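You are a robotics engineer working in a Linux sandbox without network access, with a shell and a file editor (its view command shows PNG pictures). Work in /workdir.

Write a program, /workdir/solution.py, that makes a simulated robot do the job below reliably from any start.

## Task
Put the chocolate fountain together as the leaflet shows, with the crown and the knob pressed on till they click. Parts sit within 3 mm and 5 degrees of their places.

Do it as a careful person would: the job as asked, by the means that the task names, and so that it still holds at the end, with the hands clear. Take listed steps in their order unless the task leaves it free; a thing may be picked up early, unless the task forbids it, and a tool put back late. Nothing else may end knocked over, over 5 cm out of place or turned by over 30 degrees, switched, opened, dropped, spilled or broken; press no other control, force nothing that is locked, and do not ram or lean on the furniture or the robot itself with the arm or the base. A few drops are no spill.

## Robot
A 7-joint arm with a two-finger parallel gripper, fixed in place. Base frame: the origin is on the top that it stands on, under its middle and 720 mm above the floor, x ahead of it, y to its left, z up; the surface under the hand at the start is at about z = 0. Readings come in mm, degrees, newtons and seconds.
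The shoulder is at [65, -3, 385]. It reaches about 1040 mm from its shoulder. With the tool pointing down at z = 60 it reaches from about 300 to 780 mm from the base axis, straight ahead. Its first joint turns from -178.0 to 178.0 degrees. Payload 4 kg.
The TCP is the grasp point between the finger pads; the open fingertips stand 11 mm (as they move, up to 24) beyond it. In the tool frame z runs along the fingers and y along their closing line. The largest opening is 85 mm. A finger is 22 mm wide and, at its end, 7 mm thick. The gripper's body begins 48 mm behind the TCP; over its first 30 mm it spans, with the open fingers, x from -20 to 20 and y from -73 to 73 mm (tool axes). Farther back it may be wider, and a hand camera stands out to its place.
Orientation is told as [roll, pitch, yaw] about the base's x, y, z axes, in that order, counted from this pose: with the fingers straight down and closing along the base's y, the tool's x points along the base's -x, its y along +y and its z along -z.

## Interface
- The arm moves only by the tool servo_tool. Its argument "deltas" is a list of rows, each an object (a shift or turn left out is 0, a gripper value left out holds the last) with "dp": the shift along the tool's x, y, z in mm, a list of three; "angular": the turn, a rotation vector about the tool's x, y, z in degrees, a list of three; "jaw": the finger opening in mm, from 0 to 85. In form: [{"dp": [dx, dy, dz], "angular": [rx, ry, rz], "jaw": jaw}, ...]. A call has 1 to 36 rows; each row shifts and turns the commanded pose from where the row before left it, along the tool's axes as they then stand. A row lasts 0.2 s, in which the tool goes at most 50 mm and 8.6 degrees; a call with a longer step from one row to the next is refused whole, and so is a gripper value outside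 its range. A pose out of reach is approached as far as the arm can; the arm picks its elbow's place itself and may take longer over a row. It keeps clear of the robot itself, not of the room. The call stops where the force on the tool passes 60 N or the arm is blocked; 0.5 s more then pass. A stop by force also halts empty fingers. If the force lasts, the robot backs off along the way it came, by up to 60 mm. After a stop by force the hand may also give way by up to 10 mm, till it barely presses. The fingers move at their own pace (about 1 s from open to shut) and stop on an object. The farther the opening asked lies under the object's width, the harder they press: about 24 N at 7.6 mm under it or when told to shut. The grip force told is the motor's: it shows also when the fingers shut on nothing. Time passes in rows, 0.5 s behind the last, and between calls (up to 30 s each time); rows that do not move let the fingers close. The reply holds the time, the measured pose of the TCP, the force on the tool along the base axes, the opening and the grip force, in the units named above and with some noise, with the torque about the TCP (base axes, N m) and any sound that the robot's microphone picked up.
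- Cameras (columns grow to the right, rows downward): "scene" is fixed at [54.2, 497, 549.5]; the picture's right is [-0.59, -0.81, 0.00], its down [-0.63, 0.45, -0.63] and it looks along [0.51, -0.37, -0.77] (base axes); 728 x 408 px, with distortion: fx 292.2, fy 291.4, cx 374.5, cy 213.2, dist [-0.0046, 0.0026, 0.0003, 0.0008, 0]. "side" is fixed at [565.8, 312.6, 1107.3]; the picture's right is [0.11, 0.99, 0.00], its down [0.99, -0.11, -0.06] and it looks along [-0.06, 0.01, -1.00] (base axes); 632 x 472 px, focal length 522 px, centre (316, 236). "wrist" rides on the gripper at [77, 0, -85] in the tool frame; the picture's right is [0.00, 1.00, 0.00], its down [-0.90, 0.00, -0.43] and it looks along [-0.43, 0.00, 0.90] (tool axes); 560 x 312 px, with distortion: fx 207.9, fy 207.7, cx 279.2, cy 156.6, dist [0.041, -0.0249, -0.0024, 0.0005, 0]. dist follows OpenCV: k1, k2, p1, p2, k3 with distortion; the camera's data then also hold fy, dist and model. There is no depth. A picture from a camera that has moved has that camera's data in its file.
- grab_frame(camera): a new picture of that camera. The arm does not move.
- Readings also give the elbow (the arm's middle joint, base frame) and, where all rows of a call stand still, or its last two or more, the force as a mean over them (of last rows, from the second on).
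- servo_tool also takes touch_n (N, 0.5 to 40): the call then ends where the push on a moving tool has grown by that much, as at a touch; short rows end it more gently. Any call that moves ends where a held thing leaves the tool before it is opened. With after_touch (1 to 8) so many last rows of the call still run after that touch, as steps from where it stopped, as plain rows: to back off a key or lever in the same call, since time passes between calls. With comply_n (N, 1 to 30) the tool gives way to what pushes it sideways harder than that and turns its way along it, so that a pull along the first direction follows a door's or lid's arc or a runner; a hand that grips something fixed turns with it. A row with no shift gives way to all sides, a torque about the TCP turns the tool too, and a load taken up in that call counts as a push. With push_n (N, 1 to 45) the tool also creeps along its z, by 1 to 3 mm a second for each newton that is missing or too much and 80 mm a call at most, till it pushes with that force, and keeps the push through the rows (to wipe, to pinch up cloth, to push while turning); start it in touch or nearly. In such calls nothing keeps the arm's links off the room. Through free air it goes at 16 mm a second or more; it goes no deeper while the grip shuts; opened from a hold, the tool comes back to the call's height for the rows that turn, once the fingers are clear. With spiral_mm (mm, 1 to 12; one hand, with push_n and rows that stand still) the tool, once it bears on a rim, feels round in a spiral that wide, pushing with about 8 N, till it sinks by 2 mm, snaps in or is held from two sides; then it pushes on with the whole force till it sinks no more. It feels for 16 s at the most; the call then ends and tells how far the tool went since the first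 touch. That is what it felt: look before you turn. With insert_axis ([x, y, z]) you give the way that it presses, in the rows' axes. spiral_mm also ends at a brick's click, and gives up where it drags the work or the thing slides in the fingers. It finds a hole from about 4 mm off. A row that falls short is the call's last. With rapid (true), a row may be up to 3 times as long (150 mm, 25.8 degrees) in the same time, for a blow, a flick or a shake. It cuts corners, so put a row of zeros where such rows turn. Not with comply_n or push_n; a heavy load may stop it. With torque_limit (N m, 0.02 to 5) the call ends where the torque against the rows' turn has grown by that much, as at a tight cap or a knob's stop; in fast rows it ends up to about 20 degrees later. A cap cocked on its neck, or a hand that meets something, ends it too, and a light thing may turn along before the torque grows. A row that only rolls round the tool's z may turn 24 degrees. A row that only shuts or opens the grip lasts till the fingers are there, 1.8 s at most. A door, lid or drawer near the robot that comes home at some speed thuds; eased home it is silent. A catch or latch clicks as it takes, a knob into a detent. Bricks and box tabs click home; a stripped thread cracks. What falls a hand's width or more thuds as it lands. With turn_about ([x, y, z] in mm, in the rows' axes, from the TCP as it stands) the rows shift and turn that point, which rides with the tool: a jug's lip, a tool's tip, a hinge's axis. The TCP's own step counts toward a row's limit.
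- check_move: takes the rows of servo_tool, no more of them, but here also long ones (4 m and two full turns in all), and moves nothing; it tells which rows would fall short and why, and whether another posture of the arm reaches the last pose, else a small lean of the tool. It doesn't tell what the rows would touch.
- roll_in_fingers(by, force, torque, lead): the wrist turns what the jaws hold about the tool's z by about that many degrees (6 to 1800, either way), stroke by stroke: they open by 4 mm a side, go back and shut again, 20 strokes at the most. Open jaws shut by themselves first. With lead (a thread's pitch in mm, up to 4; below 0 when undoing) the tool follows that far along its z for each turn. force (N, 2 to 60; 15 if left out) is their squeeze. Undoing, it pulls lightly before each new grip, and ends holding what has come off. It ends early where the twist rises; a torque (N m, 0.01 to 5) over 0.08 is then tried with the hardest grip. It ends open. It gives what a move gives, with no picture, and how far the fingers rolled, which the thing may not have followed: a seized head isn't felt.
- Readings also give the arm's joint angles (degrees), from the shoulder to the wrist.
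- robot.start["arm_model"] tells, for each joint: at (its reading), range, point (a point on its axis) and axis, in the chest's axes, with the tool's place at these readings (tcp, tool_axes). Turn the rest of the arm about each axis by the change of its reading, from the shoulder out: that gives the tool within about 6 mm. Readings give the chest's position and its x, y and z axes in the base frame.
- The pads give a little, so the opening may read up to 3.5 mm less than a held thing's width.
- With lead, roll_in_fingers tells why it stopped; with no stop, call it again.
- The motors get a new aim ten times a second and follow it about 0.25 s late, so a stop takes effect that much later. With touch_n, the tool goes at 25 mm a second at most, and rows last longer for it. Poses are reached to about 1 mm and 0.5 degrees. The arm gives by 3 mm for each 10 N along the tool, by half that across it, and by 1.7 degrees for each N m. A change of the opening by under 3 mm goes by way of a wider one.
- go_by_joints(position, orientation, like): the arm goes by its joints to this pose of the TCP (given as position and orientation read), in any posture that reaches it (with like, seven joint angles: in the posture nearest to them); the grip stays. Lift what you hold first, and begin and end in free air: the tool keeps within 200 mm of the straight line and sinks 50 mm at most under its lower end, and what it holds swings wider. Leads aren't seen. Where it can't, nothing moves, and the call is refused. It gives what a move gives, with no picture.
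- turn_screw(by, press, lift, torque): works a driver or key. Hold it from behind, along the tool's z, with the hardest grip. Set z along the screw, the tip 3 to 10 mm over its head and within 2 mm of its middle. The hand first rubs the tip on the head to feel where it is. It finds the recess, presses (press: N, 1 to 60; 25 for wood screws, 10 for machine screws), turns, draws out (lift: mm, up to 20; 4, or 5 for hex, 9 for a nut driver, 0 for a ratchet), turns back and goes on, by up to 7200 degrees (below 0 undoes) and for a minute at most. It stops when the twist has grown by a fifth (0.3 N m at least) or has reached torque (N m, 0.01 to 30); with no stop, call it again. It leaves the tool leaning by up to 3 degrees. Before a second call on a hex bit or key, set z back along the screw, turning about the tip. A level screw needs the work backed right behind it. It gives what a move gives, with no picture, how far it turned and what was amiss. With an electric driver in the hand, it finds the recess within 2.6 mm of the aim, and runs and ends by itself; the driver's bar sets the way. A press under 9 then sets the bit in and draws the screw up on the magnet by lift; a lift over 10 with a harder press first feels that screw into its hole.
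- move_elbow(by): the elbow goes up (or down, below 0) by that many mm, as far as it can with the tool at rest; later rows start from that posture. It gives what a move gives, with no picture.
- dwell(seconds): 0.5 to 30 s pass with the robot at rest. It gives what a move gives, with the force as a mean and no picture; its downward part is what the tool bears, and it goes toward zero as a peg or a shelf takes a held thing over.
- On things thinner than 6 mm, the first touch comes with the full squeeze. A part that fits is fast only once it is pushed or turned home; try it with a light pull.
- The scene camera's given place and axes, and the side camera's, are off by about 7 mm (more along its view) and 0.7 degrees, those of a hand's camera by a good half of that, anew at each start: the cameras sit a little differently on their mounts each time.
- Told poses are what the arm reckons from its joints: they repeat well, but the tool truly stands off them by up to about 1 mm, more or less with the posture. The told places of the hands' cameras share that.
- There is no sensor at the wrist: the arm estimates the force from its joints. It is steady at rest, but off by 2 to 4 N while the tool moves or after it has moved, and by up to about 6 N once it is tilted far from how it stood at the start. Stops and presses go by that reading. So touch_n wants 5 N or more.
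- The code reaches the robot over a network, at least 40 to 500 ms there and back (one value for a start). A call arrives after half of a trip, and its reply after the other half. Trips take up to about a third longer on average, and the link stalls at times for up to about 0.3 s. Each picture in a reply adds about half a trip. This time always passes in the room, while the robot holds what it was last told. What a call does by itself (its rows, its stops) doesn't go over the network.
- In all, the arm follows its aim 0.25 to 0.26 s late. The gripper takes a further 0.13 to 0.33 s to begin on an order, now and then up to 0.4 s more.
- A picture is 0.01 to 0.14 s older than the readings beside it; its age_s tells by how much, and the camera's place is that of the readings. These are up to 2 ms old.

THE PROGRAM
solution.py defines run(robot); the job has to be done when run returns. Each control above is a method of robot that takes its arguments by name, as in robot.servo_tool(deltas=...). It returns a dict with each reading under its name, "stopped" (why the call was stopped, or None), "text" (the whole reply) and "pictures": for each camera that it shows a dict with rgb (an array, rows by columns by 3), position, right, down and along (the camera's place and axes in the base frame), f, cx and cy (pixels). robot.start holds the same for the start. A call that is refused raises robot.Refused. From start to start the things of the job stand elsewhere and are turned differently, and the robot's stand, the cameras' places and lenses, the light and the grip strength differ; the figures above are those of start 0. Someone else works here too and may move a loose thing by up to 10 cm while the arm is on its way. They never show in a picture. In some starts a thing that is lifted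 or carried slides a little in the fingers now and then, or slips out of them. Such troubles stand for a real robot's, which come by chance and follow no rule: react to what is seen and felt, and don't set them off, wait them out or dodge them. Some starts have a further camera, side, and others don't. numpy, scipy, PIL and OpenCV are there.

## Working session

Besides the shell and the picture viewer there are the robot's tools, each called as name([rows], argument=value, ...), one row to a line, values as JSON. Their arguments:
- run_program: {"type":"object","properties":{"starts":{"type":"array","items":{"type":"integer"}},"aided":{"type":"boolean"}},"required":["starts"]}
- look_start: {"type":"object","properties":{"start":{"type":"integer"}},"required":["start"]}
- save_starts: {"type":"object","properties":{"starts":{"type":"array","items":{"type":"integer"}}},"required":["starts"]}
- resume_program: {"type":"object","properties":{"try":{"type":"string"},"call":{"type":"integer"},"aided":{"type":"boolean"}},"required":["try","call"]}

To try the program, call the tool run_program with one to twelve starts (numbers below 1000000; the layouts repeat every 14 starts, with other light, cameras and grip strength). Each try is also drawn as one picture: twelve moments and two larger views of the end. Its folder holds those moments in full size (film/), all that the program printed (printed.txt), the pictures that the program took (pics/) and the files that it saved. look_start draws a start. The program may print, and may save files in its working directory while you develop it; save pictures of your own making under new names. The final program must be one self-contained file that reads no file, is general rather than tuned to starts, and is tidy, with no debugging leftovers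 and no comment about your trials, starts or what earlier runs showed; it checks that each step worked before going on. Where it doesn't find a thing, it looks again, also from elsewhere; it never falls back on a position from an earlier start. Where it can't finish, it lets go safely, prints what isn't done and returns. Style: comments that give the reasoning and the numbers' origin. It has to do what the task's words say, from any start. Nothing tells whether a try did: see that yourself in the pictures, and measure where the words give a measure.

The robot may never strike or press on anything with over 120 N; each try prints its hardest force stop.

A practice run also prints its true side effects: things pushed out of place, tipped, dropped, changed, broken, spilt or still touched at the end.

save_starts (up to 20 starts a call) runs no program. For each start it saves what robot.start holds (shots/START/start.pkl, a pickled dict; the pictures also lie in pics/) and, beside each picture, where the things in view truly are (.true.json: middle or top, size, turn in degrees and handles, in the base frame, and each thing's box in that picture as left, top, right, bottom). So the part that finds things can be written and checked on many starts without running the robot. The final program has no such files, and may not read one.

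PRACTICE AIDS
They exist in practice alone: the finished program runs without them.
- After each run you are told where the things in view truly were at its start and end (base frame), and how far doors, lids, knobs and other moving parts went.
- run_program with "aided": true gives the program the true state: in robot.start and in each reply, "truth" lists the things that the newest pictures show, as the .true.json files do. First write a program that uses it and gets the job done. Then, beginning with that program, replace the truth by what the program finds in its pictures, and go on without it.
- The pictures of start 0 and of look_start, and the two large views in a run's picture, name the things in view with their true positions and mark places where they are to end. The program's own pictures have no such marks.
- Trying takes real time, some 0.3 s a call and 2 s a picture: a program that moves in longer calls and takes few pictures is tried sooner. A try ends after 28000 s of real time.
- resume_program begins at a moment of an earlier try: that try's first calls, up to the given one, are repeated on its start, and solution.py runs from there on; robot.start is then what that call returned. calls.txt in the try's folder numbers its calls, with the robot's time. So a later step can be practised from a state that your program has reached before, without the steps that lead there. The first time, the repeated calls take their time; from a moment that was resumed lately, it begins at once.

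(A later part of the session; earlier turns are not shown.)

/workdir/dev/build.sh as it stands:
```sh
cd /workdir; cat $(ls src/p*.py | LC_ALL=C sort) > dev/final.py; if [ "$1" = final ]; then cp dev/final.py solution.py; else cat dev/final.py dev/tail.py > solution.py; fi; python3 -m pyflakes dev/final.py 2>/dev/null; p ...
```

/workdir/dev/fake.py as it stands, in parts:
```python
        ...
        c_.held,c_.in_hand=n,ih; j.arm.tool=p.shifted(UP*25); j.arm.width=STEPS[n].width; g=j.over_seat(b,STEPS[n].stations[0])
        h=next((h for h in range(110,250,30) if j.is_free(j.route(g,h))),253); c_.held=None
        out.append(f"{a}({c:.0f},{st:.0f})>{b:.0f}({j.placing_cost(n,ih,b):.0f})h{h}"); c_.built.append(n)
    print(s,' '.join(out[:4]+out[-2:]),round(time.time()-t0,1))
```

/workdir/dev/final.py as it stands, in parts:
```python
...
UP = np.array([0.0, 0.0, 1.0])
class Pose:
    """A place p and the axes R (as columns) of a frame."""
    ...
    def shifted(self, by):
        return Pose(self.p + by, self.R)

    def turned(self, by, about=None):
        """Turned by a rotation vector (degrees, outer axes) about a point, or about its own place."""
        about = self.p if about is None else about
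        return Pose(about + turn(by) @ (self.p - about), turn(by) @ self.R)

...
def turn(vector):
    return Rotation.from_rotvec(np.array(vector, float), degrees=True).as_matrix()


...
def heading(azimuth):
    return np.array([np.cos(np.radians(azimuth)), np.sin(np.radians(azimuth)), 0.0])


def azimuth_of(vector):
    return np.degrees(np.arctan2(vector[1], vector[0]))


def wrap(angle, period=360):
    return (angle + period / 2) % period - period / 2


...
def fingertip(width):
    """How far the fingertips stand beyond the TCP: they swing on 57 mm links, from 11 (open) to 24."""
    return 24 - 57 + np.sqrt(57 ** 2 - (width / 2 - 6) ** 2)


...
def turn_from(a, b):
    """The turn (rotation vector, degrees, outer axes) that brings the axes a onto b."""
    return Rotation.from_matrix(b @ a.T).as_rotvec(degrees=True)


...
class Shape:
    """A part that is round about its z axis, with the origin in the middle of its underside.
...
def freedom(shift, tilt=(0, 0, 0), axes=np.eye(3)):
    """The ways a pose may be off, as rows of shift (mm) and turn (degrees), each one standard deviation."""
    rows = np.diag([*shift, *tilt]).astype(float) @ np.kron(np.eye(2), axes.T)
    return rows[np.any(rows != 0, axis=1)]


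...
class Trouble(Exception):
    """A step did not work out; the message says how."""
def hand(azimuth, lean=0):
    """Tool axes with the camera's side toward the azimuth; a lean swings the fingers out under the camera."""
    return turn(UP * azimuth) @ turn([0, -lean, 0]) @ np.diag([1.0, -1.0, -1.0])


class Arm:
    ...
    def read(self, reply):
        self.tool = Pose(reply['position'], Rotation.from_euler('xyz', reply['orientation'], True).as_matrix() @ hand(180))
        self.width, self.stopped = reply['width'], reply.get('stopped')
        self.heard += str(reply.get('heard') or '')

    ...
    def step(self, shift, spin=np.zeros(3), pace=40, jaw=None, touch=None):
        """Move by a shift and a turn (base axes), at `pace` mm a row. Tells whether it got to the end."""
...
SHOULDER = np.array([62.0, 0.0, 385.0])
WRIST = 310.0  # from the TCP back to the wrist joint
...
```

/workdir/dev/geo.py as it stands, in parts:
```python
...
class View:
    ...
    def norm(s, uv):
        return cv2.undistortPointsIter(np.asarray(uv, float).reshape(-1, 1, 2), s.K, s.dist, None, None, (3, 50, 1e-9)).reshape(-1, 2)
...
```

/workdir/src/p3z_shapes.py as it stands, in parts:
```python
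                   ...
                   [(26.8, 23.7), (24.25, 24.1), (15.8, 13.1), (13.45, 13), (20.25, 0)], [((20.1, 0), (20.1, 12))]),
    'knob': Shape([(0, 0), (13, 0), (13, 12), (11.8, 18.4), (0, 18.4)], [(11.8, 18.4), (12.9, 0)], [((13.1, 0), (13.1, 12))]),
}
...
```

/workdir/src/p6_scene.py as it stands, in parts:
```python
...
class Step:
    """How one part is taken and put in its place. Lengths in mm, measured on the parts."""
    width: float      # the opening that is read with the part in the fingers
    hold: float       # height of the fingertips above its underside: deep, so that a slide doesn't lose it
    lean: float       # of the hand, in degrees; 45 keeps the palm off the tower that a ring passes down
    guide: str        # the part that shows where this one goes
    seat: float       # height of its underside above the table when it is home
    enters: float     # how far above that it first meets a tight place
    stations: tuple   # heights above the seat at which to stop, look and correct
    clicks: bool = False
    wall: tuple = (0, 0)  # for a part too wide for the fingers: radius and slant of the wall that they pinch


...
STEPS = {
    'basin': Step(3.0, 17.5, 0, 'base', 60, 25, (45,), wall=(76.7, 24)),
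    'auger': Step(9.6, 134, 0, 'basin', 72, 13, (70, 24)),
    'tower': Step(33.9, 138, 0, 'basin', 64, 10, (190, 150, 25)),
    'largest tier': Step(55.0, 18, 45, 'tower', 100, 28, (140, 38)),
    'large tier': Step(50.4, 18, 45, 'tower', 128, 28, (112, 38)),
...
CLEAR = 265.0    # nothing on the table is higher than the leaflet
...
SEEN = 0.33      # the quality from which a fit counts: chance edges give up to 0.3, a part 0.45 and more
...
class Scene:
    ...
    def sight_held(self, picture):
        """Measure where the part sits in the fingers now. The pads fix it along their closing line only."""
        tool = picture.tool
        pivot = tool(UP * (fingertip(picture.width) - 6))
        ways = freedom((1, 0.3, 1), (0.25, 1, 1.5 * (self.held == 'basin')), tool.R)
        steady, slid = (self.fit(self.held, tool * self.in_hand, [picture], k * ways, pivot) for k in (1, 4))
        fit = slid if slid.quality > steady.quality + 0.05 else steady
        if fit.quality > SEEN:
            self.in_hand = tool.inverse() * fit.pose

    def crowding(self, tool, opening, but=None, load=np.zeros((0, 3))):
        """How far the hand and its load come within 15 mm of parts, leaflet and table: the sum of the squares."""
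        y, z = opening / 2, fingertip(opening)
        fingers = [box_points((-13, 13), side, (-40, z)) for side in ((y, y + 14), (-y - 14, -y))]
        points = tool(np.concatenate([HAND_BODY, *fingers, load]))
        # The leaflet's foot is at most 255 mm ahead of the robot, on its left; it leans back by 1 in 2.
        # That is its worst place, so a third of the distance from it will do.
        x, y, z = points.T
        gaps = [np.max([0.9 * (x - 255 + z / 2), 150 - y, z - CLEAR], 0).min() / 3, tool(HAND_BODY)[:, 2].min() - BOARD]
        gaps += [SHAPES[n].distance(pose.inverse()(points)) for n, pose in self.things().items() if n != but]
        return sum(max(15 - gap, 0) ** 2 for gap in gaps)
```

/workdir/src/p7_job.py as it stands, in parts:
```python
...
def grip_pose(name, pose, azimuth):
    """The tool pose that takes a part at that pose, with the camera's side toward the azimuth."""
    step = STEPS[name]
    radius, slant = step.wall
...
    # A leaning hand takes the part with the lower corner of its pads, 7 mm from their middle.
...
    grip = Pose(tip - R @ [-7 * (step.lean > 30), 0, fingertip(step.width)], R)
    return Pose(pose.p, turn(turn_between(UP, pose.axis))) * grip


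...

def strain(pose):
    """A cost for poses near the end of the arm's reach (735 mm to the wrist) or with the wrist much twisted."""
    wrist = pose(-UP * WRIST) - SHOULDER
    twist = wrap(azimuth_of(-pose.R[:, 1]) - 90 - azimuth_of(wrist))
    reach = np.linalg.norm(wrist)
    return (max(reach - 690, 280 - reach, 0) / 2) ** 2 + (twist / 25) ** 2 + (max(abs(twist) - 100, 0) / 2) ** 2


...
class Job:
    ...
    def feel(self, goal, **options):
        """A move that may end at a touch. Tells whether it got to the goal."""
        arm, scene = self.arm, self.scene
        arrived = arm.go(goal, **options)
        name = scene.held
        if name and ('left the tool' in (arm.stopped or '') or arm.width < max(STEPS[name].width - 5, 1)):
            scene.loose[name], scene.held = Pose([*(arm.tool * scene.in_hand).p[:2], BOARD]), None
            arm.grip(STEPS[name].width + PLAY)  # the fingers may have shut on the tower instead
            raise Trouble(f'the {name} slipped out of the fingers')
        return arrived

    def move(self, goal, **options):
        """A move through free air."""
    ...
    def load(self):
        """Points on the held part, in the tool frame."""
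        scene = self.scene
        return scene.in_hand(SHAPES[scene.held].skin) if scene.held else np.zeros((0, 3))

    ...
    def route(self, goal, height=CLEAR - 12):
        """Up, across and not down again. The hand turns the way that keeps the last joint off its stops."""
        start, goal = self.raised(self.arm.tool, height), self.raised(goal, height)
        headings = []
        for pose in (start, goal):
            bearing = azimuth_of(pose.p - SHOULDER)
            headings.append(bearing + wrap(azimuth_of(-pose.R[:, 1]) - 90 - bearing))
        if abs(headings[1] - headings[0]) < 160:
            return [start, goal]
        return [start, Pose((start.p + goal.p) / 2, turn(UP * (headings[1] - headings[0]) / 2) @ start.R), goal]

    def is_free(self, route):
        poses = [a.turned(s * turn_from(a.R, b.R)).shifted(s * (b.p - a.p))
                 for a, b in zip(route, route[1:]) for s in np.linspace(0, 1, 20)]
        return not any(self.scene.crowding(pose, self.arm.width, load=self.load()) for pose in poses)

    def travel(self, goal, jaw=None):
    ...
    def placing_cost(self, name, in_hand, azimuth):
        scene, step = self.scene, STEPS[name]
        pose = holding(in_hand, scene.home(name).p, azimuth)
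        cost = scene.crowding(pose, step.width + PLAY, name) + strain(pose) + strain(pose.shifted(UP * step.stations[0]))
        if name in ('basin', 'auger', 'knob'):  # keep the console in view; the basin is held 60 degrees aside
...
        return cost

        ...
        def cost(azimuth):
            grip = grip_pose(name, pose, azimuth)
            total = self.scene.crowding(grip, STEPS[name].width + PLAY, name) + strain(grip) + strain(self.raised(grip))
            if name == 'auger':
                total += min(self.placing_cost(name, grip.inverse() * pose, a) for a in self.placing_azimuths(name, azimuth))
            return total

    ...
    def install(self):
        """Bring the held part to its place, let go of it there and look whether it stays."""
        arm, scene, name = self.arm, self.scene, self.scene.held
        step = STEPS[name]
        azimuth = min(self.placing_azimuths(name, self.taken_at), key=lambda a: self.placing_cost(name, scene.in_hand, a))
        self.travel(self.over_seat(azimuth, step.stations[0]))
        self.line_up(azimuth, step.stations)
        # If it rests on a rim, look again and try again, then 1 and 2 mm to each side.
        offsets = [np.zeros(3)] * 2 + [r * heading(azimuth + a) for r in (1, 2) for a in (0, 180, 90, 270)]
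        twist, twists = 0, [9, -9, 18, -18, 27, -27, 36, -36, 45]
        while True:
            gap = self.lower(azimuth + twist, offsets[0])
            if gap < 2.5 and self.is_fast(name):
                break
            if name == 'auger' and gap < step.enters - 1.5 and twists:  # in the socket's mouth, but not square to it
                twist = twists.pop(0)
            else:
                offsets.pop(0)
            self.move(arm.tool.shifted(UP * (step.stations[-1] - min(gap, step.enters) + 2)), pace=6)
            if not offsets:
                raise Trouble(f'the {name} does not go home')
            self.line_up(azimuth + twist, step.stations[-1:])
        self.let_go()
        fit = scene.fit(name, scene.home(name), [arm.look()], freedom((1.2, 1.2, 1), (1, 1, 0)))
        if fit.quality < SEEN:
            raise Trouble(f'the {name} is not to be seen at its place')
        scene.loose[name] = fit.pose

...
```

```bash
cd /workdir; python3 - <<'E'
def sub(p, *pairs):
    s=open(p).read()
    for a,b in pairs:
        assert a in s, a
        s=s.replace(a,b)
    open(p,'w').write(s)
sub('src/p3z_shapes.py', ("Shape([(0, 0), (13, 0), (13, 12), (11.8, 18.4), (0, 18.4)], [(11.8, 18.4), (12.9, 0)], [((13.1, 0), (13.1, 12))])","Shape([(0, 0), (12.8, 0), (12.8, 12), (11.3, 19.3), (0, 19.3)], [(11.3, 19.3), (12.7, 0)], [((12.8, 0), (12.8, 12))])"))
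sub('src/p6_scene.py',
 ("    wall: tuple = (0, 0)  # for a part too wide for the fingers: radius and slant of the wall that they pinch\n",""),
 ("Step(3.0, 17.5, 0, 'base', 60, 25, (45,), wall=(76.7, 24)),","Step(25.9, 4.5, 0, 'base', 60, 25, (45,)),  # by its hub: pinched by the wall, it would sag"),
 ('''        """Measure where the part sits in the fingers now. The pads fix it along their closing line only."""
        tool = picture.tool
        pivot = tool(UP * (fingertip(picture.width) - 6))
        ways = freedom((1, 0.3, 1), (0.25, 1, 1.5 * (self.held == 'basin')), tool.R)
        steady, slid = (self.fit(self.held, tool * self.in_hand, [picture], k * ways, pivot) for k in (1, 4))
        fit = slid if slid.quality > steady.quality + 0.05 else steady
        if fit.quality > SEEN:
''','''        """Measure where the part sits in the fingers now: as it did, or slid down, or else turned in them too."""
        tool = picture.tool
        guess = tool * self.in_hand
        pivot = guess(UP * (STEPS[self.held].hold + 4))
        steady = freedom((1, 0.3, 1), (0.25, 1, 0), tool.R)  # the pads fix it along their closing line only
        fits = [self.fit(self.held, guess, [picture], ways, pivot)
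                for ways in (steady, np.r_[steady, freedom((0, 0, 6))], 4 * steady)]
        fit = max(zip(fits, (0.15, 0.1, 0)), key=lambda pair: pair[0].quality + pair[1])[0]
        if fit.quality > SEEN:
'''),
 ("return sum(max(15 - gap, 0) ** 2 for gap in gaps)","return sum(max(15 - gap, 0) ** 2 + 20 * max(3 - gap, 0) for gap in gaps)"),
 ("within 15 mm of parts, leaflet and table: the sum of the squares.","within 15 mm of parts, leaflet and table, as a cost."),
)
sub('src/p7_job.py',
 ('''    radius, slant = step.wall
    R = hand(azimuth, step.lean) @ turn([slant, 0, 0])
''','''    R = hand(azimuth, step.lean)
'''),
 ('''    tip = UP * step.hold + heading(azimuth - 90) * radius
    grip = Pose(tip - R''','''    grip = Pose(UP * step.hold - R'''),
 ('''    """A cost for poses near the end of the arm's reach (735 mm to the wrist) or with the wrist much twisted."""
    wrist = pose(-UP * WRIST) - SHOULDER
    twist = wrap(azimuth_of(-pose.R[:, 1]) - 90 - azimuth_of(wrist))
    reach = np.linalg.norm(wrist)
    return (max(reach - 690, 280 - reach, 0) / 2) ** 2 + (twist / 25) ** 2 + (max(abs(twist) - 100, 0) / 2) ** 2
''','''    """A cost for a wrist that is much twisted, or near the ends of its reach (240 to 735 mm from the shoulder)."""
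    wrist = pose(-UP * WRIST) - SHOULDER
    twist = wrap(azimuth_of(-pose.R[:, 1]) - 90 - azimuth_of(wrist))
    beyond = max(np.linalg.norm(wrist) - 690, 270 - elbow_room(pose), 0)
    return (beyond / 2.5) ** 2 + (twist / 25) ** 2 + (max(abs(twist) - 100, 0) / 2) ** 2


def poses_along(route):
    return [a.turned(s * turn_from(a.R, b.R)).shifted(s * (b.p - a.p))
            for a, b in zip(route, route[1:]) for s in np.linspace(0, 1, 20)]
'''),
 ('''def strain(pose):''','''def elbow_room(pose):
    """How near the wrist comes to the shoulder at this pose or on the way up from it."""
    x, y, z = pose(-UP * WRIST) - SHOULDER
    return np.linalg.norm([x, y, max(z, 0)])


def strain(pose):'''),
 ('''        if abs(headings[1] - headings[0]) < 160:
            return [start, goal]
        return [start, Pose((start.p + goal.p) / 2, turn(UP * (headings[1] - headings[0]) / 2) @ start.R), goal]

    def is_free(self, route):
        poses = [a.turned(s * turn_from(a.R, b.R)).shifted(s * (b.p - a.p))
                 for a, b in zip(route, route[1:]) for s in np.linspace(0, 1, 20)]
        return not any(self.scene.crowding(pose, self.arm.width, load=self.load()) for pose in poses)
''','''        route = [start, goal]
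        if abs(headings[1] - headings[0]) > 160:
            route.insert(1, Pose((start.p + goal.p) / 2, turn(UP * (headings[1] - headings[0]) / 2) @ start.R))
        if height < CLEAR + 100 and min(map(elbow_room, poses_along(route))) < 260:  # it would fold the arm up
            return self.route(goal, height + 20)
        return route

    def is_free(self, route):
        return not any(self.scene.crowding(pose, self.arm.width, load=self.load()) for pose in poses_along(route))
'''),
 ('''            raise Trouble(f'the {name} slipped out of the fingers')
''','''            raise Trouble(f'the {name} slipped out of the fingers')
        if arrived and np.linalg.norm(goal.p - arm.tool.p) > 15:
            raise Trouble('the arm fell short of its goal')
'''),
 ('''  # keep the console in view; the basin is held 60 degrees aside
            cost += (wrap(azimuth - 60 * (name == 'basin') - azimuth_of(scene.base.R[:, 0])) / 5) ** 2
''','''  # keep the console in view: past the basin it shows only aslant
            cost += ((abs(wrap(azimuth - azimuth_of(scene.base.R[:, 0]))) - 30 * (name == 'basin')) / 5) ** 2
'''),
 ("        if fit.quality < SEEN:\n            raise Trouble(f'the {name} is not to be seen at its place')","        if fit.quality < 0.2:  # steel shows poorly against steel\n            raise Trouble(f'the {name} is not to be seen at its place')"),
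)
E
bash dev/build.sh; sed -i 's/h{h}"/h{j.route(g,h)[0].p[2] if 0 else h}e{er:.0f}"/; s/); c_.held=None/); er=min(map(elbow_room,poses_along(j.route(g,h)))); h=round(j.route(g,h)[0].p[2]); c_.held=None/; s/out\[:4\]+out\[-2:\]/out[:1]+out[3:]/' dev/fake.py; python3 dev/fake.py
```

```text
1160 dev/final.py
0 10(0,0)>20(61)h138e319 120(0,9)>80(262)h290e298 60(0,0)>80(136)h291e298 40(0,1)>20(103)h291e296 110(5,5)>20(31)h292e296 40(0,4)>20(10)h336e263 20(0,0)>-10(140)h137e554 1.5
1 10(0,0)>0(66)h138e317 140(0,15)>40(253)h290e300 60(0,0)>40(127)h291e300 30(1,2)>50(94)h291e294 90(1,1)>50(22)h292e294 40(0,4)>50(0)h236e260 20(0,0)>-30(146)h137e548 1.5
2 10(0,0)>10(63)h138e318 130(0,11)>30(255)h290e302 60(0,0)>30(129)h291e302 30(0,2)>30(96)h291e301 100(1,3)>60(23)h292e293 40(0,4)>50(0)h236e261 20(0,0)>-20(143)h137e549 1.6
3 10(0,0)>30(60)h138e314 130(0,11)>40(253)h290e296 60(0,0)>40(128)h291e296 40(0,1)>40(94)h291e296 100(3,3)>50(22)h292e292 50(0,6)>50(0)h196e262 20(0,0)>0(139)h137e538 1.6
4 10(0,0)>0(66)h138e308 150(39,25)>50(252)h290e296 60(0,0)>50(127)h291e296 10(0,6)>50(93)h291e295 100(1,3)>50(22)h292e296 40(0,5)>50(0)h256e260 20(0,0)>-30(146)h137e535 1.5
5 10(0,0)>10(65)h138e319 150(215,19)>50(252)h290e302 60(0,0)>50(126)h291e302 10(1,6)>50(93)h291e301 120(13,7)>50(22)h292e302 40(0,4)>50(0)h276e264 20(0,0)>-20(145)h137e554 1.5
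6 10(0,0)>20(63)h138e315 150(7,26)>50(252)h290e314 60(0,0)>50(126)h291e314 10(0,6)>50(93)h291e314 110(0,4)>50(22)h292e314 40(0,4)>50(0)h236e261 20(0,0)>-10(142)h137e549 1.5
7 10(0,0)>60(59)h138e310 120(0,9)>80(263)h290e318 60(0,0)>20(134)h291e297 40(0,1)>20(101)h291e297 100(1,3)>20(29)h292e298 40(0,4)>70(6)h196e261 20(0,0)>30(135)h137e543 1.5
8 10(0,0)>30(60)h138e314 150(0,27)>60(254)h290e297 60(0,0)>60(128)h291e296 30(0,2)>60(95)h291e296 110(5,5)>60(23)h292e296 40(0,4)>50(0)h236e261 20(0,0)>10(138)h137e549 1.5
9 10(0,0)>50(59)h138e308 110(0,6)>80(263)h290e298 60(0,0)>80(137)h291e298 40(0,1)>80(104)h291e298 90(1,1)>20(32)h292e290 40(0,5)>20(9)h356e273 20(0,0)>20(136)h137e541 1.5
10 10(0,0)>40(59)h138e319 120(1,9)>30(254)h290e301 60(0,0)>30(128)h291e300 50(0,0)>30(95)h291e300 100(0,3)>50(23)h292e290 40(0,4)>40(0)h236e262 20(0,0)>20(137)h137e553 1.6
11 10(0,0)>30(60)h138e305 160(456,86)>70(256)h290e299 60(0,0)>70(130)h291e299 10(0,6)>70(97)h291e299 120(9,7)>70(25)h292e299 40(0,7)>60(1)h276e264 20(0,0)>0(139)h137e540 1.6
12 10(0,0)>0(66)h138e307 60(46,0)>50(252)h290e324 60(0,0)>50(126)h291e324 0(0,8)>50(93)h291e324 90(2,1)>50(22)h292e324 40(0,4)>50(0)h216e260 20(0,0)>-30(146)h137e539 1.5
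13 10(0,0)>30(60)h138e308 120(1,9)>80(262)h290e301 60(0,0)>80(136)h291e301 50(0,0)>20(102)h291e297 120(11,7)>20(31)h292e297 50(0,7)>20(9)h356e273 20(0,0)>0(139)h137e530 1.6
```

run_program(starts=[5,13,32,33,34,35,36,37,38,39], aided=true)

```text
start 5: the program ran to its end; ended at 362 s after 241 calls; force stops 0; side effects: none; picture: runs/015_start5/film.png
truly, at the start (base frame, mm): chocolate fountain base middle [382.0, 399.0, 43.0], turned 70.0 degrees; fountain basin middle [370.0, 55.0, 27.0], turned 90.0 degrees; fountain auger middle [515.0, 33.0, 92.0], turned 90.0 degrees; fountain tower middle [515.0, -38.0, 92.0], turned 90.0 degrees; largest fountain tier middle [320.0, 602.0, 22.0], turned 90.0 degrees; large fountain tier middle [465.0, 730.0, 22.0], turned 90.0 degrees; small fountain tier middle [465.0, 592.0, 22.0], turned 90.0 degrees; smallest fountain tier middle [315.0, 742.0, 22.0], turned 90.0 degrees; fountain crown middle [515.0, 98.0, 21.0], turned 90.0 degrees; control knob middle [515.0, 165.0, 19.0], turned 90.0 degrees; blue drying board middle [415.0, 55.0, 12.0], turned 90.0 degrees
truly, at the end (base frame, mm): chocolate fountain base middle [382.0, 399.0, 43.0], turned 70.0 degrees; fountain basin middle [352.0, 410.0, 78.0], turned 88.0 degrees; fountain auger middle [352.0, 410.0, 155.0], turned 66.0 degrees; fountain tower middle [352.0, 411.0, 147.0], turned 130.0 degrees; largest fountain tier middle [352.0, 411.0, 113.0], turned -6.0 degrees; large fountain tier middle [352.0, 410.0, 141.0], turned 72.0 degrees; small fountain tier middle [352.0, 411.0, 169.0], turned 125.0 degrees; smallest fountain tier middle [352.0, 411.0, 197.0], turned 14.0 degrees; fountain crown middle [352.0, 411.0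, 233.0], turned 98.0 degrees; control knob middle [457.0, 372.0, 40.0], turned 51.0 degrees; teal drying board middle [390.0, 662.0, 5.0], turned 90.0 degrees; leaflet middle [90.0, 364.0, 133.0], turned 91.0 degrees; blue drying board middle [415.0, 55.0, 12.0], turned 90.0 degrees
b-0 a0 t0 l-0 l1 s1 s0 c1 k-0 | calls 241 sim 362

start 13: the program ran to its end; ended at 607 s after 366 calls; force stops 0; side effects: none; picture: runs/015_start13/film.png
truly, at the start (base frame, mm): chocolate fountain base middle [384.0, 335.0, 43.0], turned 87.0 degrees; fountain basin middle [361.0, 36.0, 27.0], turned 97.0 degrees; fountain auger middle [507.0, 33.0, 92.0], turned 97.0 degrees; fountain tower middle [516.0, -38.0, 92.0], turned 97.0 degrees; largest fountain tier middle [330.0, 600.0, 22.0], turned 94.0 degrees; large fountain tier middle [467.0, 736.0, 22.0], turned 94.0 degrees; small fountain tier middle [476.0, 599.0, 22.0], turned 94.0 degrees; smallest fountain tier middle [316.0, 739.0, 22.0], turned 94.0 degrees; fountain crown middle [499.0, 97.0, 21.0], turned 97.0 degrees; control knob middle [490.0, 163.0, 19.0], turned 97.0 degrees; blue drying board middle [405.0, 42.0, 12.0], turned 97.0 degrees
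truly, at the end (base frame, mm): chocolate fountain base middle [384.0, 335.0, 43.0], turned 87.0 degrees; fountain basin middle [353.0, 337.0, 78.0], turned 111.0 degrees; fountain auger middle [353.0, 337.0, 155.0], turned 86.0 degrees; fountain tower middle [353.0, 337.0, 147.0], turned 147.0 degrees; largest fountain tier middle [353.0, 337.0, 113.0], turned 61.0 degrees; large fountain tier middle [353.0, 337.0, 141.0], turned 115.0 degrees; small fountain tier middle [353.0, 337.0, 169.0], turned 62.0 degrees; smallest fountain tier middle [352.0, 337.0, 197.0], turned -8.0 degrees; fountain crown middle [353.0, 337.0, 233.0], turned 69.0 degrees; control knob middle [464.0, 331.0, 40.0], turned 77.0 degrees; leaflet middle [128.0, 437.0, 133.0], turned 92.0 degrees; blue drying board middle [405.0, 42.0, 12.0], turned 97.0 degrees; teal drying board middle [396.0, 664.0, 5.0], turned 94.0 degrees
knob: the knob does not go home
look_for knob 322
b-1 (slid 3) a-0 t-0 l1 l0 s0 s0 c0 k0 k1 k-0 k1 k5 k1 k6 k1 k6 k1 k-2 | calls 366 sim 607

start 32: the program ran to its end; ended at 354 s after 253 calls; force stops 0; side effects: none; picture: runs/015_start32/film.png
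truly, at the start (base frame, mm): chocolate fountain base middle [412.0, 363.0, 43.0], turned 61.0 degrees; fountain basin middle [361.0, 41.0, 27.0], turned 96.0 degrees; fountain auger middle [507.0, 34.0, 92.0], turned 96.0 degrees; fountain tower middle [515.0, -36.0, 92.0], turned 96.0 degrees; largest fountain tier middle [336.0, 582.0, 22.0], turned 88.0 degrees; large fountain tier middle [485.0, 705.0, 22.0], turned 88.0 degrees; small fountain tier middle [481.0, 567.0, 22.0], turned 88.0 degrees; smallest fountain tier middle [336.0, 722.0, 22.0], turned 88.0 degrees; fountain crown middle [501.0, 99.0, 21.0], turned 96.0 degrees; control knob middle [494.0, 166.0, 19.0], turned 96.0 degrees; leaflet middle [107.0, 408.0, 133.0], turned 88.0 degrees
truly, at the end (base frame, mm): chocolate fountain base middle [412.0, 363.0, 43.0], turned 61.0 degrees; fountain basin middle [385.0, 379.0, 78.0], turned 85.0 degrees; fountain auger middle [384.0, 379.0, 155.0], turned 59.0 degrees; fountain tower middle [384.0, 378.0, 147.0], turned 146.0 degrees; largest fountain tier middle [384.0, 378.0, 113.0], turned -12.0 degrees; large fountain tier middle [384.0, 378.0, 141.0], turned 77.0 degrees; small fountain tier middle [384.0, 378.0, 169.0], turned 127.0 degrees; smallest fountain tier middle [384.0, 378.0, 197.0], turned 36.0 degrees; fountain crown middle [384.0, 378.0, 233.0], turned 106.0 degrees; control knob middle [482.0, 324.0, 40.0], turned 46.0 degrees; blue drying board middle [406.0, 46.0, 12.0], turned 96.0 degrees; teal drying board middle [408.0, 640.0, 5.0], turned 88.0 degrees; leaflet middle [107.0, 408.0, 133.0], turned 88.0 degrees
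b-1 (slid 3) a-0 t0 l-0 l-0 s27 s0 s0 c1 k-1 | calls 253 sim 354

start 33: the program ran to its end; ended at 435 s after 257 calls; force stops 0; side effects: none; picture: runs/015_start33/film.png
truly, at the start (base frame, mm): chocolate fountain base middle [382.0, 399.0, 43.0], turned 70.0 degrees; fountain basin middle [370.0, 55.0, 27.0], turned 90.0 degrees; fountain auger middle [515.0, 33.0, 92.0], turned 90.0 degrees; fountain tower middle [515.0, -38.0, 92.0], turned 90.0 degrees; largest fountain tier middle [320.0, 602.0, 22.0], turned 90.0 degrees; large fountain tier middle [465.0, 730.0, 22.0], turned 90.0 degrees; small fountain tier middle [465.0, 592.0, 22.0], turned 90.0 degrees; smallest fountain tier middle [315.0, 742.0, 22.0], turned 90.0 degrees; fountain crown middle [515.0, 98.0, 21.0], turned 90.0 degrees; control knob middle [515.0, 165.0, 19.0], turned 90.0 degrees; leaflet middle [90.0, 364.0, 133.0], turned 91.0 degrees
truly, at the end (base frame, mm): chocolate fountain base middle [382.0, 399.0, 43.0], turned 70.0 degrees; fountain basin middle [352.0, 410.0, 78.0], turned 88.0 degrees; fountain auger middle [352.0, 410.0, 155.0], turned 66.0 degrees; fountain tower middle [352.0, 410.0, 147.0], turned 139.0 degrees; largest fountain tier middle [352.0, 409.0, 113.0], turned -11.0 degrees; large fountain tier middle [352.0, 409.0, 141.0], turned 79.0 degrees; small fountain tier middle [352.0, 410.0, 169.0], turned 97.0 degrees; smallest fountain tier middle [352.0, 409.0, 197.0], turned 19.0 degrees; fountain crown middle [352.0, 410.0, 233.0], turned 98.0 degrees; control knob middle [457.0, 371.0, 40.0], turned 50.0 degrees; teal drying board middle [390.0, 662.0, 5.0], turned 90.0 degrees; leaflet middle [90.0, 364.0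, 133.0], turned 91.0 degrees; blue drying board middle [415.0, 55.0, 12.0], turned 90.0 degrees
look_for small tier 155
b0 a-0 t0 l-1 l-0 s0 s1 c1 k-0 | calls 257 sim 435

start 34: the program ran to its end; ended at 378 s after 253 calls; force stops 0; side effects: none; picture: runs/015_start34/film.png
truly, at the start (base frame, mm): chocolate fountain base middle [408.0, 402.0, 43.0], turned 76.0 degrees; fountain basin middle [366.0, 53.0, 27.0], turned 92.0 degrees; fountain auger middle [512.0, 36.0, 92.0], turned 92.0 degrees; fountain tower middle [514.0, -35.0, 92.0], turned 92.0 degrees; largest fountain tier middle [331.0, 617.0, 22.0], turned 87.0 degrees; large fountain tier middle [482.0, 738.0, 22.0], turned 87.0 degrees; small fountain tier middle [476.0, 601.0, 22.0], turned 87.0 degrees; smallest fountain tier middle [333.0, 757.0, 22.0], turned 87.0 degrees; fountain crown middle [510.0, 101.0, 21.0], turned 92.0 degrees; control knob middle [508.0, 168.0, 19.0], turned 92.0 degrees; blue drying board middle [411.0, 55.0, 12.0], turned 92.0 degrees
truly, at the end (base frame, mm): chocolate fountain base middle [408.0, 402.0, 43.0], turned 76.0 degrees; fountain basin middle [377.0, 410.0, 78.0], turned 102.0 degrees; fountain auger middle [377.0, 410.0, 155.0], turned 72.0 degrees; fountain tower middle [377.0, 411.0, 147.0], turned 141.0 degrees; largest fountain tier middle [377.0, 411.0, 113.0], turned -13.0 degrees; large fountain tier middle [377.0, 410.0, 141.0], turned 77.0 degrees; small fountain tier middle [377.0, 411.0, 169.0], turned 126.0 degrees; smallest fountain tier middle [377.0, 410.0, 197.0], turned 47.0 degrees; fountain crown middle [377.0, 411.0, 233.0], turned 100.0 degrees; control knob middle [485.0, 382.0, 40.0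], turned 62.0 degrees; teal drying board middle [404.0, 674.0, 5.0], turned 87.0 degrees; leaflet middle [106.0, 443.0, 133.0], turned 96.0 degrees; blue drying board middle [411.0, 55.0, 12.0], turned 92.0 degrees
small tier: the small tier does not sit right
look_for small tier 172
b0 (slid 7) a1 t0 l0 l1 s1 s1 c1 k-1 | calls 253 sim 378

start 35: the program ran to its end; ended at 377 s after 204 calls; force stops 0; side effects: none; picture: runs/015_start35/film.png
truly, at the start (base frame, mm): chocolate fountain base middle [402.0, 346.0, 43.0], turned 120.0 degrees; fountain basin middle [360.0, 55.0, 27.0], turned 93.0 degrees; fountain auger middle [506.0, 40.0, 92.0], turned 93.0 degrees; fountain tower middle [509.0, -31.0, 92.0], turned 93.0 degrees; largest fountain tier middle [345.0, 575.0, 22.0], turned 91.0 degrees; large fountain tier middle [487.0, 705.0, 22.0], turned 91.0 degrees; small fountain tier middle [490.0, 567.0, 22.0], turned 91.0 degrees; smallest fountain tier middle [337.0, 715.0, 22.0], turned 91.0 degrees; fountain crown middle [503.0, 105.0, 21.0], turned 93.0 degrees; control knob middle [500.0, 172.0, 19.0], turned 93.0 degrees; blue drying board middle [405.0, 58.0, 12.0], turned 93.0 degrees
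truly, at the end (base frame, mm): chocolate fountain base middle [402.0, 346.0, 43.0], turned 120.0 degrees; fountain basin middle [361.0, 56.0, 27.0], turned 85.0 degrees; fountain auger middle [506.0, 40.0, 92.0], turned 93.0 degrees; fountain tower middle [509.0, -31.0, 92.0], turned 93.0 degrees; largest fountain tier middle [345.0, 575.0, 22.0], turned 91.0 degrees; large fountain tier middle [487.0, 705.0, 22.0], turned 91.0 degrees; small fountain tier middle [490.0, 567.0, 22.0], turned 91.0 degrees; smallest fountain tier middle [337.0, 715.0, 22.0], turned 91.0 degrees; fountain crown middle [503.0, 105.0, 21.0], turned 93.0 degrees; control knob middle [500.0, 172.0, 19.0], turned 93.0 degrees; blue drying board middle [405.0, 58.0, 12.0], turned 93.0 degrees
basin: the basin slipped out of the fingers
look_for basin 46
basin: the fountain is not where it was
look_for basin 78
basin: the fountain is not where it was
look_for basin 111
basin: the fountain is not where it was
look_for basin 143
basin: the fountain is not where it was
look_for basin 175
basin: the fountain is not where it was
Giving up: the fountain is not where it was. Not fitted: basin, auger, tower, largest tier, large tier, small tier, smallest tier, crown, knob
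 | calls 204 sim 377

start 36: the program ran to its end; ended at 526 s after 338 calls; force stops 0; side effects: none; picture: runs/015_start36/film.png
truly, at the start (base frame, mm): chocolate fountain base middle [424.0, 361.0, 43.0], turned 94.0 degrees; fountain basin middle [365.0, 54.0, 27.0], turned 90.0 degrees; fountain auger middle [510.0, 32.0, 92.0], turned 90.0 degrees; fountain tower middle [510.0, -39.0, 92.0], turned 90.0 degrees; largest fountain tier middle [335.0, 570.0, 22.0], turned 93.0 degrees; large fountain tier middle [474.0, 705.0, 22.0], turned 93.0 degrees; small fountain tier middle [480.0, 567.0, 22.0], turned 93.0 degrees; smallest fountain tier middle [324.0, 710.0, 22.0], turned 93.0 degrees; fountain crown middle [510.0, 97.0, 21.0], turned 90.0 degrees; control knob middle [510.0, 164.0, 19.0], turned 90.0 degrees; blue drying board middle [410.0, 54.0, 12.0], turned 90.0 degrees
truly, at the end (base frame, mm): chocolate fountain base middle [424.0, 361.0, 43.0], turned 94.0 degrees; fountain basin middle [392.0, 360.0, 78.0], turned 109.0 degrees; fountain auger middle [392.0, 359.0, 155.0], turned 94.0 degrees; fountain tower middle [391.0, 360.0, 147.0], turned 139.0 degrees; largest fountain tier middle [391.0, 360.0, 113.0], turned 2.0 degrees; large fountain tier middle [391.0, 360.0, 141.0], turned 91.0 degrees; small fountain tier middle [390.0, 360.0, 169.0], turned 132.0 degrees; smallest fountain tier middle [391.0, 360.0, 197.0], turned 22.0 degrees; fountain crown middle [391.0, 360.0, 233.0], turned 98.0 degrees; control knob middle [504.0, 367.0, 40.0], turned 81.0 degrees; teal drying board middle [402.0, 633.0, 5.0], turned 93.0 degrees; blue drying board middle [410.0, 54.0, 12.0], turned 90.0 degrees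; leaflet middle [109.0, 409.0, 133.0], turned 92.0 degrees
look_for smallest tier 12
look_for basin 46
look_for small tier 181
look_for small tier 190
look_for small tier 212
look_for small tier 234
b-1 (slid 3) a-0 t1 l1 l28 l0 s1 s0 c-0 k-1 | calls 338 sim 526

start 37: the program ran to its end; ended at 407 s after 256 calls; force stops 0; side effects: none; picture: runs/015_start37/film.png
truly, at the start (base frame, mm): chocolate fountain base middle [383.0, 338.0, 43.0], turned 107.0 degrees; fountain basin middle [359.0, 54.0, 27.0], turned 93.0 degrees; fountain auger middle [505.0, 39.0, 92.0], turned 93.0 degrees; fountain tower middle [508.0, -32.0, 92.0], turned 93.0 degrees; largest fountain tier middle [341.0, 590.0, 22.0], turned 86.0 degrees; large fountain tier middle [495.0, 707.0, 22.0], turned 86.0 degrees; small fountain tier middle [485.0, 570.0, 22.0], turned 86.0 degrees; smallest fountain tier middle [346.0, 730.0, 22.0], turned 86.0 degrees; fountain crown middle [501.0, 104.0, 21.0], turned 93.0 degrees; control knob middle [498.0, 171.0, 19.0], turned 93.0 degrees; blue drying board middle [404.0, 56.0, 12.0], turned 93.0 degrees
truly, at the end (base frame, mm): chocolate fountain base middle [383.0, 338.0, 43.0], turned 107.0 degrees; fountain basin middle [353.0, 328.0, 78.0], turned 133.0 degrees; fountain auger middle [353.0, 329.0, 155.0], turned 107.0 degrees; fountain tower middle [353.0, 328.0, 147.0], turned 143.0 degrees; largest fountain tier middle [353.0, 328.0, 113.0], turned 56.0 degrees; large fountain tier middle [353.0, 328.0, 141.0], turned 104.0 degrees; small fountain tier middle [353.0, 328.0, 169.0], turned 124.0 degrees; smallest fountain tier middle [353.0, 328.0, 197.0], turned 75.0 degrees; fountain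 crown middle [353.0, 328.0, 233.0], turned 72.0 degrees; control knob middle [460.0, 362.0, 40.0], turned 98.0 degrees; leaflet middle [115.0, 388.0, 133.0], turned 86.0 degrees; teal drying board middle [415.0, 645.0, 5.0], turned 86.0 degrees; blue drying board middle [404.0, 56.0, 12.0], turned 93.0 degrees
look_for knob 224
b-0 a-1 t0 l1 l0 s1 s1 c1 k-1 | calls 256 sim 407

start 38: the program ran to its end; ended at 700 s after 392 calls; force stops 0; side effects: none; picture: runs/015_start38/film.png
truly, at the start (base frame, mm): chocolate fountain base middle [442.0, 350.0, 43.0], turned 104.0 degrees; fountain basin middle [370.0, 54.0, 27.0], turned 91.0 degrees; fountain auger middle [515.0, 35.0, 92.0], turned 91.0 degrees; fountain tower middle [517.0, -36.0, 92.0], turned 91.0 degrees; largest fountain tier middle [343.0, 611.0, 22.0], turned 90.0 degrees; large fountain tier middle [489.0, 738.0, 22.0], turned 90.0 degrees; small fountain tier middle [488.0, 600.0, 22.0], turned 90.0 degrees; smallest fountain tier middle [339.0, 751.0, 22.0], turned 90.0 degrees; fountain crown middle [514.0, 100.0, 21.0], turned 91.0 degrees; control knob middle [513.0, 167.0, 19.0], turned 91.0 degrees; blue drying board middle [415.0, 55.0, 12.0], turned 91.0 degrees; leaflet middle [117.0, 465.0, 133.0], turned 100.0 degrees
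truly, at the end (base frame, mm): chocolate fountain base middle [442.0, 350.0, 43.0], turned 104.0 degrees; fountain basin middle [411.0, 342.0, 78.0], turned 121.0 degrees; fountain auger middle [457.0, 211.0, 86.0], turned -58.0 degrees; fountain tower middle [475.0, 159.0, 66.0], turned -125.0 degrees; largest fountain tier middle [481.0, 145.0, 58.0], turned 6.0 degrees; large fountain tier middle [486.0, 130.0, 53.0], turned 2.0 degrees; small fountain tier middle [490.0, 116.0, 50.0], turned -10.0 degrees; smallest fountain tier middle [495.0, 104.0, 45.0], turned 20.0 degrees; fountain crown middle [502.0, 82.0, 38.0], turned 1.0 degrees; control knob middle [524.0, 173.0, 19.0], turned 88.0 degrees; teal drying board middle [414.0, 671.0, 5.0], turned 90.0 degrees; leaflet middle [117.0, 465.0, 133.0], turned 100.0 degrees
large tier: the large tier slipped out of the fingers
look_for large tier 136
look_for smallest tier 197
crown: the crown slipped out of the fingers
look_for crown 244
crown: the crown met nothing at its place
crown: the crown slipped out of the fingers
look_for crown 277
look_for crown 287
crown: the crown is nowhere to be seen
look_for crown 320
crown: the crown is nowhere to be seen
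look_for crown 360
crown: the crown is nowhere to be seen
Giving up: the crown is nowhere to be seen. Not fitted: crown, knob
b-0 (slid 4) a0 t0 l1 l1 s0 s-0 | calls 392 sim 700

start 39: the program ran to its end; ended at 437 s after 245 calls; force stops 0; side effects: none; picture: runs/015_start39/film.png
truly, at the start (base frame, mm): chocolate fountain base middle [391.0, 375.0, 43.0], turned 87.0 degrees; fountain basin middle [355.0, 57.0, 27.0], turned 90.0 degrees; fountain auger middle [500.0, 36.0, 92.0], turned 90.0 degrees; fountain tower middle [501.0, -35.0, 92.0], turned 90.0 degrees; largest fountain tier middle [337.0, 551.0, 22.0], turned 96.0 degrees; large fountain tier middle [467.0, 694.0, 22.0], turned 96.0 degrees; small fountain tier middle [483.0, 557.0, 22.0], turned 96.0 degrees; smallest fountain tier middle [317.0, 689.0, 22.0], turned 96.0 degrees; fountain crown middle [499.0, 101.0, 21.0], turned 90.0 degrees; control knob middle [499.0, 168.0, 19.0], turned 90.0 degrees; leaflet middle [115.0, 456.0, 133.0], turned 96.0 degrees; teal drying board middle [400.0, 618.0, 5.0], turned 96.0 degrees; blue drying board middle [400.0, 57.0, 12.0], turned 90.0 degrees
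truly, at the end (base frame, mm): chocolate fountain base middle [391.0, 375.0, 43.0], turned 87.0 degrees; fountain basin middle [359.0, 376.0, 78.0], turned 110.0 degrees; fountain auger middle [359.0, 377.0, 155.0], turned 87.0 degrees; fountain tower middle [360.0, 376.0, 147.0], turned 138.0 degrees; largest fountain tier middle [360.0, 376.0, 113.0], turned 3.0 degrees; large fountain tier middle [360.0, 376.0, 141.0], turned 106.0 degrees; small fountain tier middle [360.0, 377.0, 169.0], turned 153.0 degrees; smallest fountain tier middle [360.0, 376.0, 197.0], turned 47.0 degrees; fountain crown middle [360.0, 376.0, 233.0], turned 107.0 degrees; control knob middle [471.0, 371.0, 40.0], turned 71.0 degrees; teal drying board middle [400.0, 618.0, 5.0], turned 96.0 degrees; leaflet middle [115.0, 456.0, 133.0], turned 96.0 degrees; blue drying board middle [400.0, 57.0, 12.0], turned 90.0 degrees
b-2 a-1 t-1 l-1 l0 s0 s0 c0 k-1 | calls 245 sim 437
```

```bash
cd /workdir; cut2() { sed 's/stopped in row [0-9]*: the force.*/TOUCH/; s/ \[[-0-9. ]*\] F/ F/; s/{.*}//' | cut -c1-165; }; echo 38; sed -n '/TAKEN crown/,$p' runs/015_start38/log.txt | head -72 | cut2
```

```text
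38
TAKEN crown az 40 [-11.9 0.0 24.8] tilt[40.4 -0.1]
      HEARD thud
      STOPPED stopped in row 7: the held thing left the tool; the commanded pose is now the measured one
  #239 t351 step[0.0 0.0 176.4]  p[506.1 93.6 236.3] err[-0.7 -0.4 0.3] F[1 -4 -3] w0.0 stopped in row 7: the held thing left the tool; the commande [-51 44 -59 135 
  #240 grip 71.2 w71.3 g0.1 moved[0.0 0.0 -0.2] F[1 -4 -3]
TROUBLE the crown slipped out of the fingers
INSPECT
  #241 t354 step[0.0 0.0 41.9]  p[505.8 93.5 278.9] err[-0.3 -0.1 0.9] F[1 -3 -2] w71.3  
  #242 t357 step[-69.4 254.6 -0.9]  p[435.5 348.1 278.4] err[-0.9 0.0 0.4] F[1 -0 -2] w85.1  [48 34 9 84 -5 63 -24]
  #243 t358 step[0.9 -0.0 -59.1]  p[437.2 348.3 218.1] err[0.8 0.2 -1.2] F[3 -2 1] w85.1  
  #244 LOOK
      fit basin [244] q0.77 n135 sh0.69 [412.6 342.5 59.5] tilt[0.0 0.0] d[0.4 0.6 0.2] TRUE[412.0 342.0] z[60.0, 96.0] yaw31.0 tilt0
      fit base [244] q0.76 n60 sh0.31 [412.5 342.4 -0.8] tilt[0.0 0.0] d[-0.1 -0.0 -0.1] yaw14.3 TRUE[411.0 342.3] z[0.0, 85.0] yaw14.0 tilt0
LOOK_FOR crown
  #245 t359 step[0.0 0.0 59.9]  p[437.1 347.9 279.3] err[-0.1 -0.4 1.3] F[0 -3 -0] w85.1  
  #246 t362 step[139.0 -347.2 -1.3]  p[576.3 1.5 276.8] err[0.2 0.8 -1.2] F[0 -2 -0] w85.1  [6 29 10 95 -10 48 22]
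  #247 LOOK
  #248 t365 step[-23.9 106.6 1.2]  p[552.5 106.7 278.0] err[0.1 -1.4 0.0] F[-0 -1 -2] w85.1  [19 27 10 98 -7 45 7]
  #249 LOOK
  #250 t366 step[-23.7 108.8 0.0]  p[528.2 216.4 277.5] err[-0.6 0.9 -0.5] F[2 -1 1] w85.1  [34 29 11 95 -4 47 -9]
  #251 LOOK
FALLEN crown True [513.3 137.5 7.3] tilt[-2.0 -0.7]  TRUE[513.0 137.0] z[9.0, 33.0] yaw-4.0 tilt0
FETCH crown
  #253 t374 step[-21.5 -86.6 0.5]  p[507.0 130.5 278.3] err[0.3 0.7 0.3] F[0 -2 -0] w85.1  
  #254 LOOK
      fit crown [254] q0.50 n93 sh1.00 [513.0 136.7 7.9] tilt[0.0 0.0] d[-0.3 -0.8 -0.1] TRUE[513.0 137.0] z[9.0, 33.0] yaw-4.0 tilt0
      fit crown [254] q0.53 n84 sh0.92 [513.1 136.9 -0.7] tilt[0.0 0.0] d[-0.2 -0.6 -0.0] TRUE[513.0 137.0] z[9.0, 33.0] yaw-4.0 tilt0
      fit crown [254] q0.51 n93 sh1.00 [513.2 136.8 5.7] tilt[-2.2 0.0] d[-0.2 -0.7 -1.6] TRUE[513.0 137.0] z[9.0, 33.0] yaw-4.0 tilt0
  #255 t376 step[1.4 -1.8 -194.2]  p[508.2 129.1 83.6] err[-0.2 0.4 -0.5] F[0 -2 -1] w71.3  [-44 72 -47 124 6 -12 80]
  #256 LOOK
      fit crown [256] q0.74 n195 sh1.00 [512.8 136.6 8.6] tilt[0.0 0.0] d[-0.2 -0.1 0.6] TRUE[513.0 137.0] z[9.0, 33.0] yaw-4.0 tilt0
      fit crown [256] q0.44 n172 sh0.93 [512.3 135.9 -0.8] tilt[0.0 0.0] d[-0.7 -0.8 -0.1] TRUE[513.0 137.0] z[9.0, 33.0] yaw-4.0 tilt0
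      fit crown [256] q0.75 n196 sh1.00 [512.8 136.4 9.2] tilt[0.1 0.5] d[-0.2 -0.3 1.3] TRUE[513.0 137.0] z[9.0, 33.0] yaw-4.0 tilt0
  #257 t378 step[-0.0 -0.6 -36.8]  p[508.1 128.4 47.2] err[-0.1 -0.1 0.4] F[2 -2 0] w71.3  
  #258 t380 step[0.1 0.1 -12.4]  p[508.6 128.3 35.3] err[0.4 -0.2 0.5] F[2 0 -1] w71.3  
  #259 LOOK
      fit crown [259] q0.73 n269 sh1.00 [512.7 136.8 8.8] tilt[0.0 0.0] d[-0.1 0.2 0.8] TRUE[513.0 137.0] z[9.0, 33.0] yaw-4.0 tilt0
      fit crown [259] q0.32 n231 sh0.92 [515.2 138.5 -0.3] tilt[0.0 0.0] d[2.4 1.9 0.4] TRUE[513.0 137.0] z[9.0, 33.0] yaw-4.0 tilt0
      fit crown [259] q0.74 n269 sh1.00 [512.4 136.7 9.0] tilt[0.8 0.2] d[-0.4 0.1 0.3] TRUE[513.0 137.0] z[9.0, 33.0] yaw-4.0 tilt0
      fit crown [256, 259] q0.72 n464 sh1.00 [512.7 136.7 8.8] tilt[0.0 0.0] d[0.0 -0.1 0.8] TRUE[513.0 137.0] z[9.0, 33.0] yaw-4.0 tilt0
      fit crown [256, 259] q0.37 n407 sh0.94 [513.2 135.9 -0.2] tilt[0.0 0.0] d[0.5 -0.9 0.5] TRUE[513.0 137.0] z[9.0, 33.0] yaw-4.0 tilt0
      fit crown [256, 259] q0.73 n464 sh1.00 [512.4 136.7 9.0] tilt[0.8 0.0] d[-0.2 -0.1 0.3] TRUE[513.0 137.0] z[9.0, 33.0] yaw-4.0 tilt0
  #260 grip 0 w53.5 g20.8 moved[0.2 -0.1 0.2] F[2 -1 -2]
  #261 t384 step[0.0 0.0 25.0]  p[508.0 128.0 60.4] err[-0.8 -0.2 -0.1] F[2 -3 -3] w53.5  
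TAKEN crown az 60 [-12.2 0.0 25.5] tilt[40.4 -0.0]
  #262 t385 step[0.0 0.0 76.3]  p[507.7 127.7 136.7] err[-0.3 -0.3 0.0] F[-1 -2 -2] w53.5  
  #263 t388 step[-102.3 208.7 180.3]  p[406.2 336.8 317.5] err[0.8 0.4 0.5] F[1 -4 -3] w53.5  [6 19 -50 132 -61 -23 59]
  #264 t389 step[-0.8 -0.4 -0.5]  p[405.2 336.8 316.4] err[-0.2 0.4 -0.6] F[0 -3 -1] w53.5  
  #265 LOOK
      fit crown [265] q0.59 n227 sh0.84 [412.1 342.9 290.0] tilt[0.0 0.2] d[-0.4 0.2 0.2] TRUE[412.0 343.0] z[290.0, 314.0] yaw-24.0 tilt0
      fit crown [265] q0.59 n227 sh0.84 [412.1 342.9 290.0] tilt[0.0 0.2] d[-0.4 0.2 0.2] TRUE[412.0 343.0] z[290.0, 314.0] yaw-24.0 tilt0
      fit crown [265] q0.60 n227 sh0.84 [411.9 342.8 290.1] tilt[0.3 0.7] d[-0.5 0.1 0.4] TRUE[412.0 343.0] z[290.0, 314.0] yaw-24.0 tilt0
   HELD [-12.1 -0.4 25.2] change [0.0 -0.4 -0.3] [-0.0 -0.3 -0.0]
      fit tower [265] q0.65 n29 sh0.24 [412.3 342.0 63.3] tilt[0.0 0.0] d[-0.2 -0.5 -0.0] TRUE[412.0 342.0] z[64.0, 229.0] yaw46.0 tilt0
  #266 t392 step[0.3 -1.1 -45.7]  p[405.8 334.5 271.0] err[0.3 -1.2 0.3] F[-1 -3 -1] w53.5  
  #267 LOOK
      fit crown [267] q0.59 n226 sh0.84 [413.0 340.6 244.8] tilt[0.1 0.1] d[0.4 -0.1 0.2] TRUE[413.0 340.0] z[245.0, 269.0] yaw-24.0 tilt0
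      fit crown [267] q0.59 n226 sh0.84 [413.0 340.6 244.8] tilt[0.1 0.2] d[0.4 -0.1 0.3] TRUE[413.0 340.0] z[245.0, 269.0] yaw-24.0 tilt0
      fit crown [267] q0.60 n227 sh0.84 [412.7 340.3 245.1] tilt[1.0 0.9] d[0.1 -0.4 0.5] TRUE[413.0 340.0] z[245.0, 269.0] yaw-24.0 tilt0
   HELD [-11.8 -0.1 25.2] change [0.3 0.3 0.0] [0.0 0.0 0.0]
      fit tower [267] q0.50 n36 sh0.27 [412.7 341.8 63.3] tilt[0.0 0.0] d[0.4 -0.2 0.0] TRUE[412.0 342.0] z[64.0, 229.0] yaw46.0 tilt0
  #268 t394 step[-0.3 1.1 -10.5]  p[405.8 336.5 260.9] err[0.3 0.9 0.4] F[-0 -3 -2] w53.5  
  #269 t394 step[-0.3 -0.9 -1.9]  p[405.3 335.2 258.7] err[-0.2 -0.4 -0.3] F[0 -1 -1] w53.5  
  #270 t395 step[0.2 0.4 -1.2]  p[405.6 335.4 257.5] err[0.1 -0.2 0.0] F[0 -3 -4] w53.5  
      HEARD snap
  #271 t398 step[-0.1 0.2 -19.0]  p[406.6 336.6 244.5] err[1.1 1.0 6.0] F[-1 -5 10] w53.5  
TROUBLE the crown met nothing at its place
PUT_BACK
  #272 t399 step[0.0 0.0 51.8]  p[405.7 335.4 289.7] err[-0.9 -1.2 -6.6] F[-0 -2 -7] w53.5  
      HEARD thud
      STOPPED stopped in row 9: the held thing left the tool; the commanded pose is now the measured one
  #273 t401 step[101.4 -241.1 6.5]  p[478.1 163.6 295.3] err[-29.0 69.3 -0.9] F[2 -4 -4] w22.8 stopped in row 9: the held thing left the tool; the commande [-43 29 -
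```

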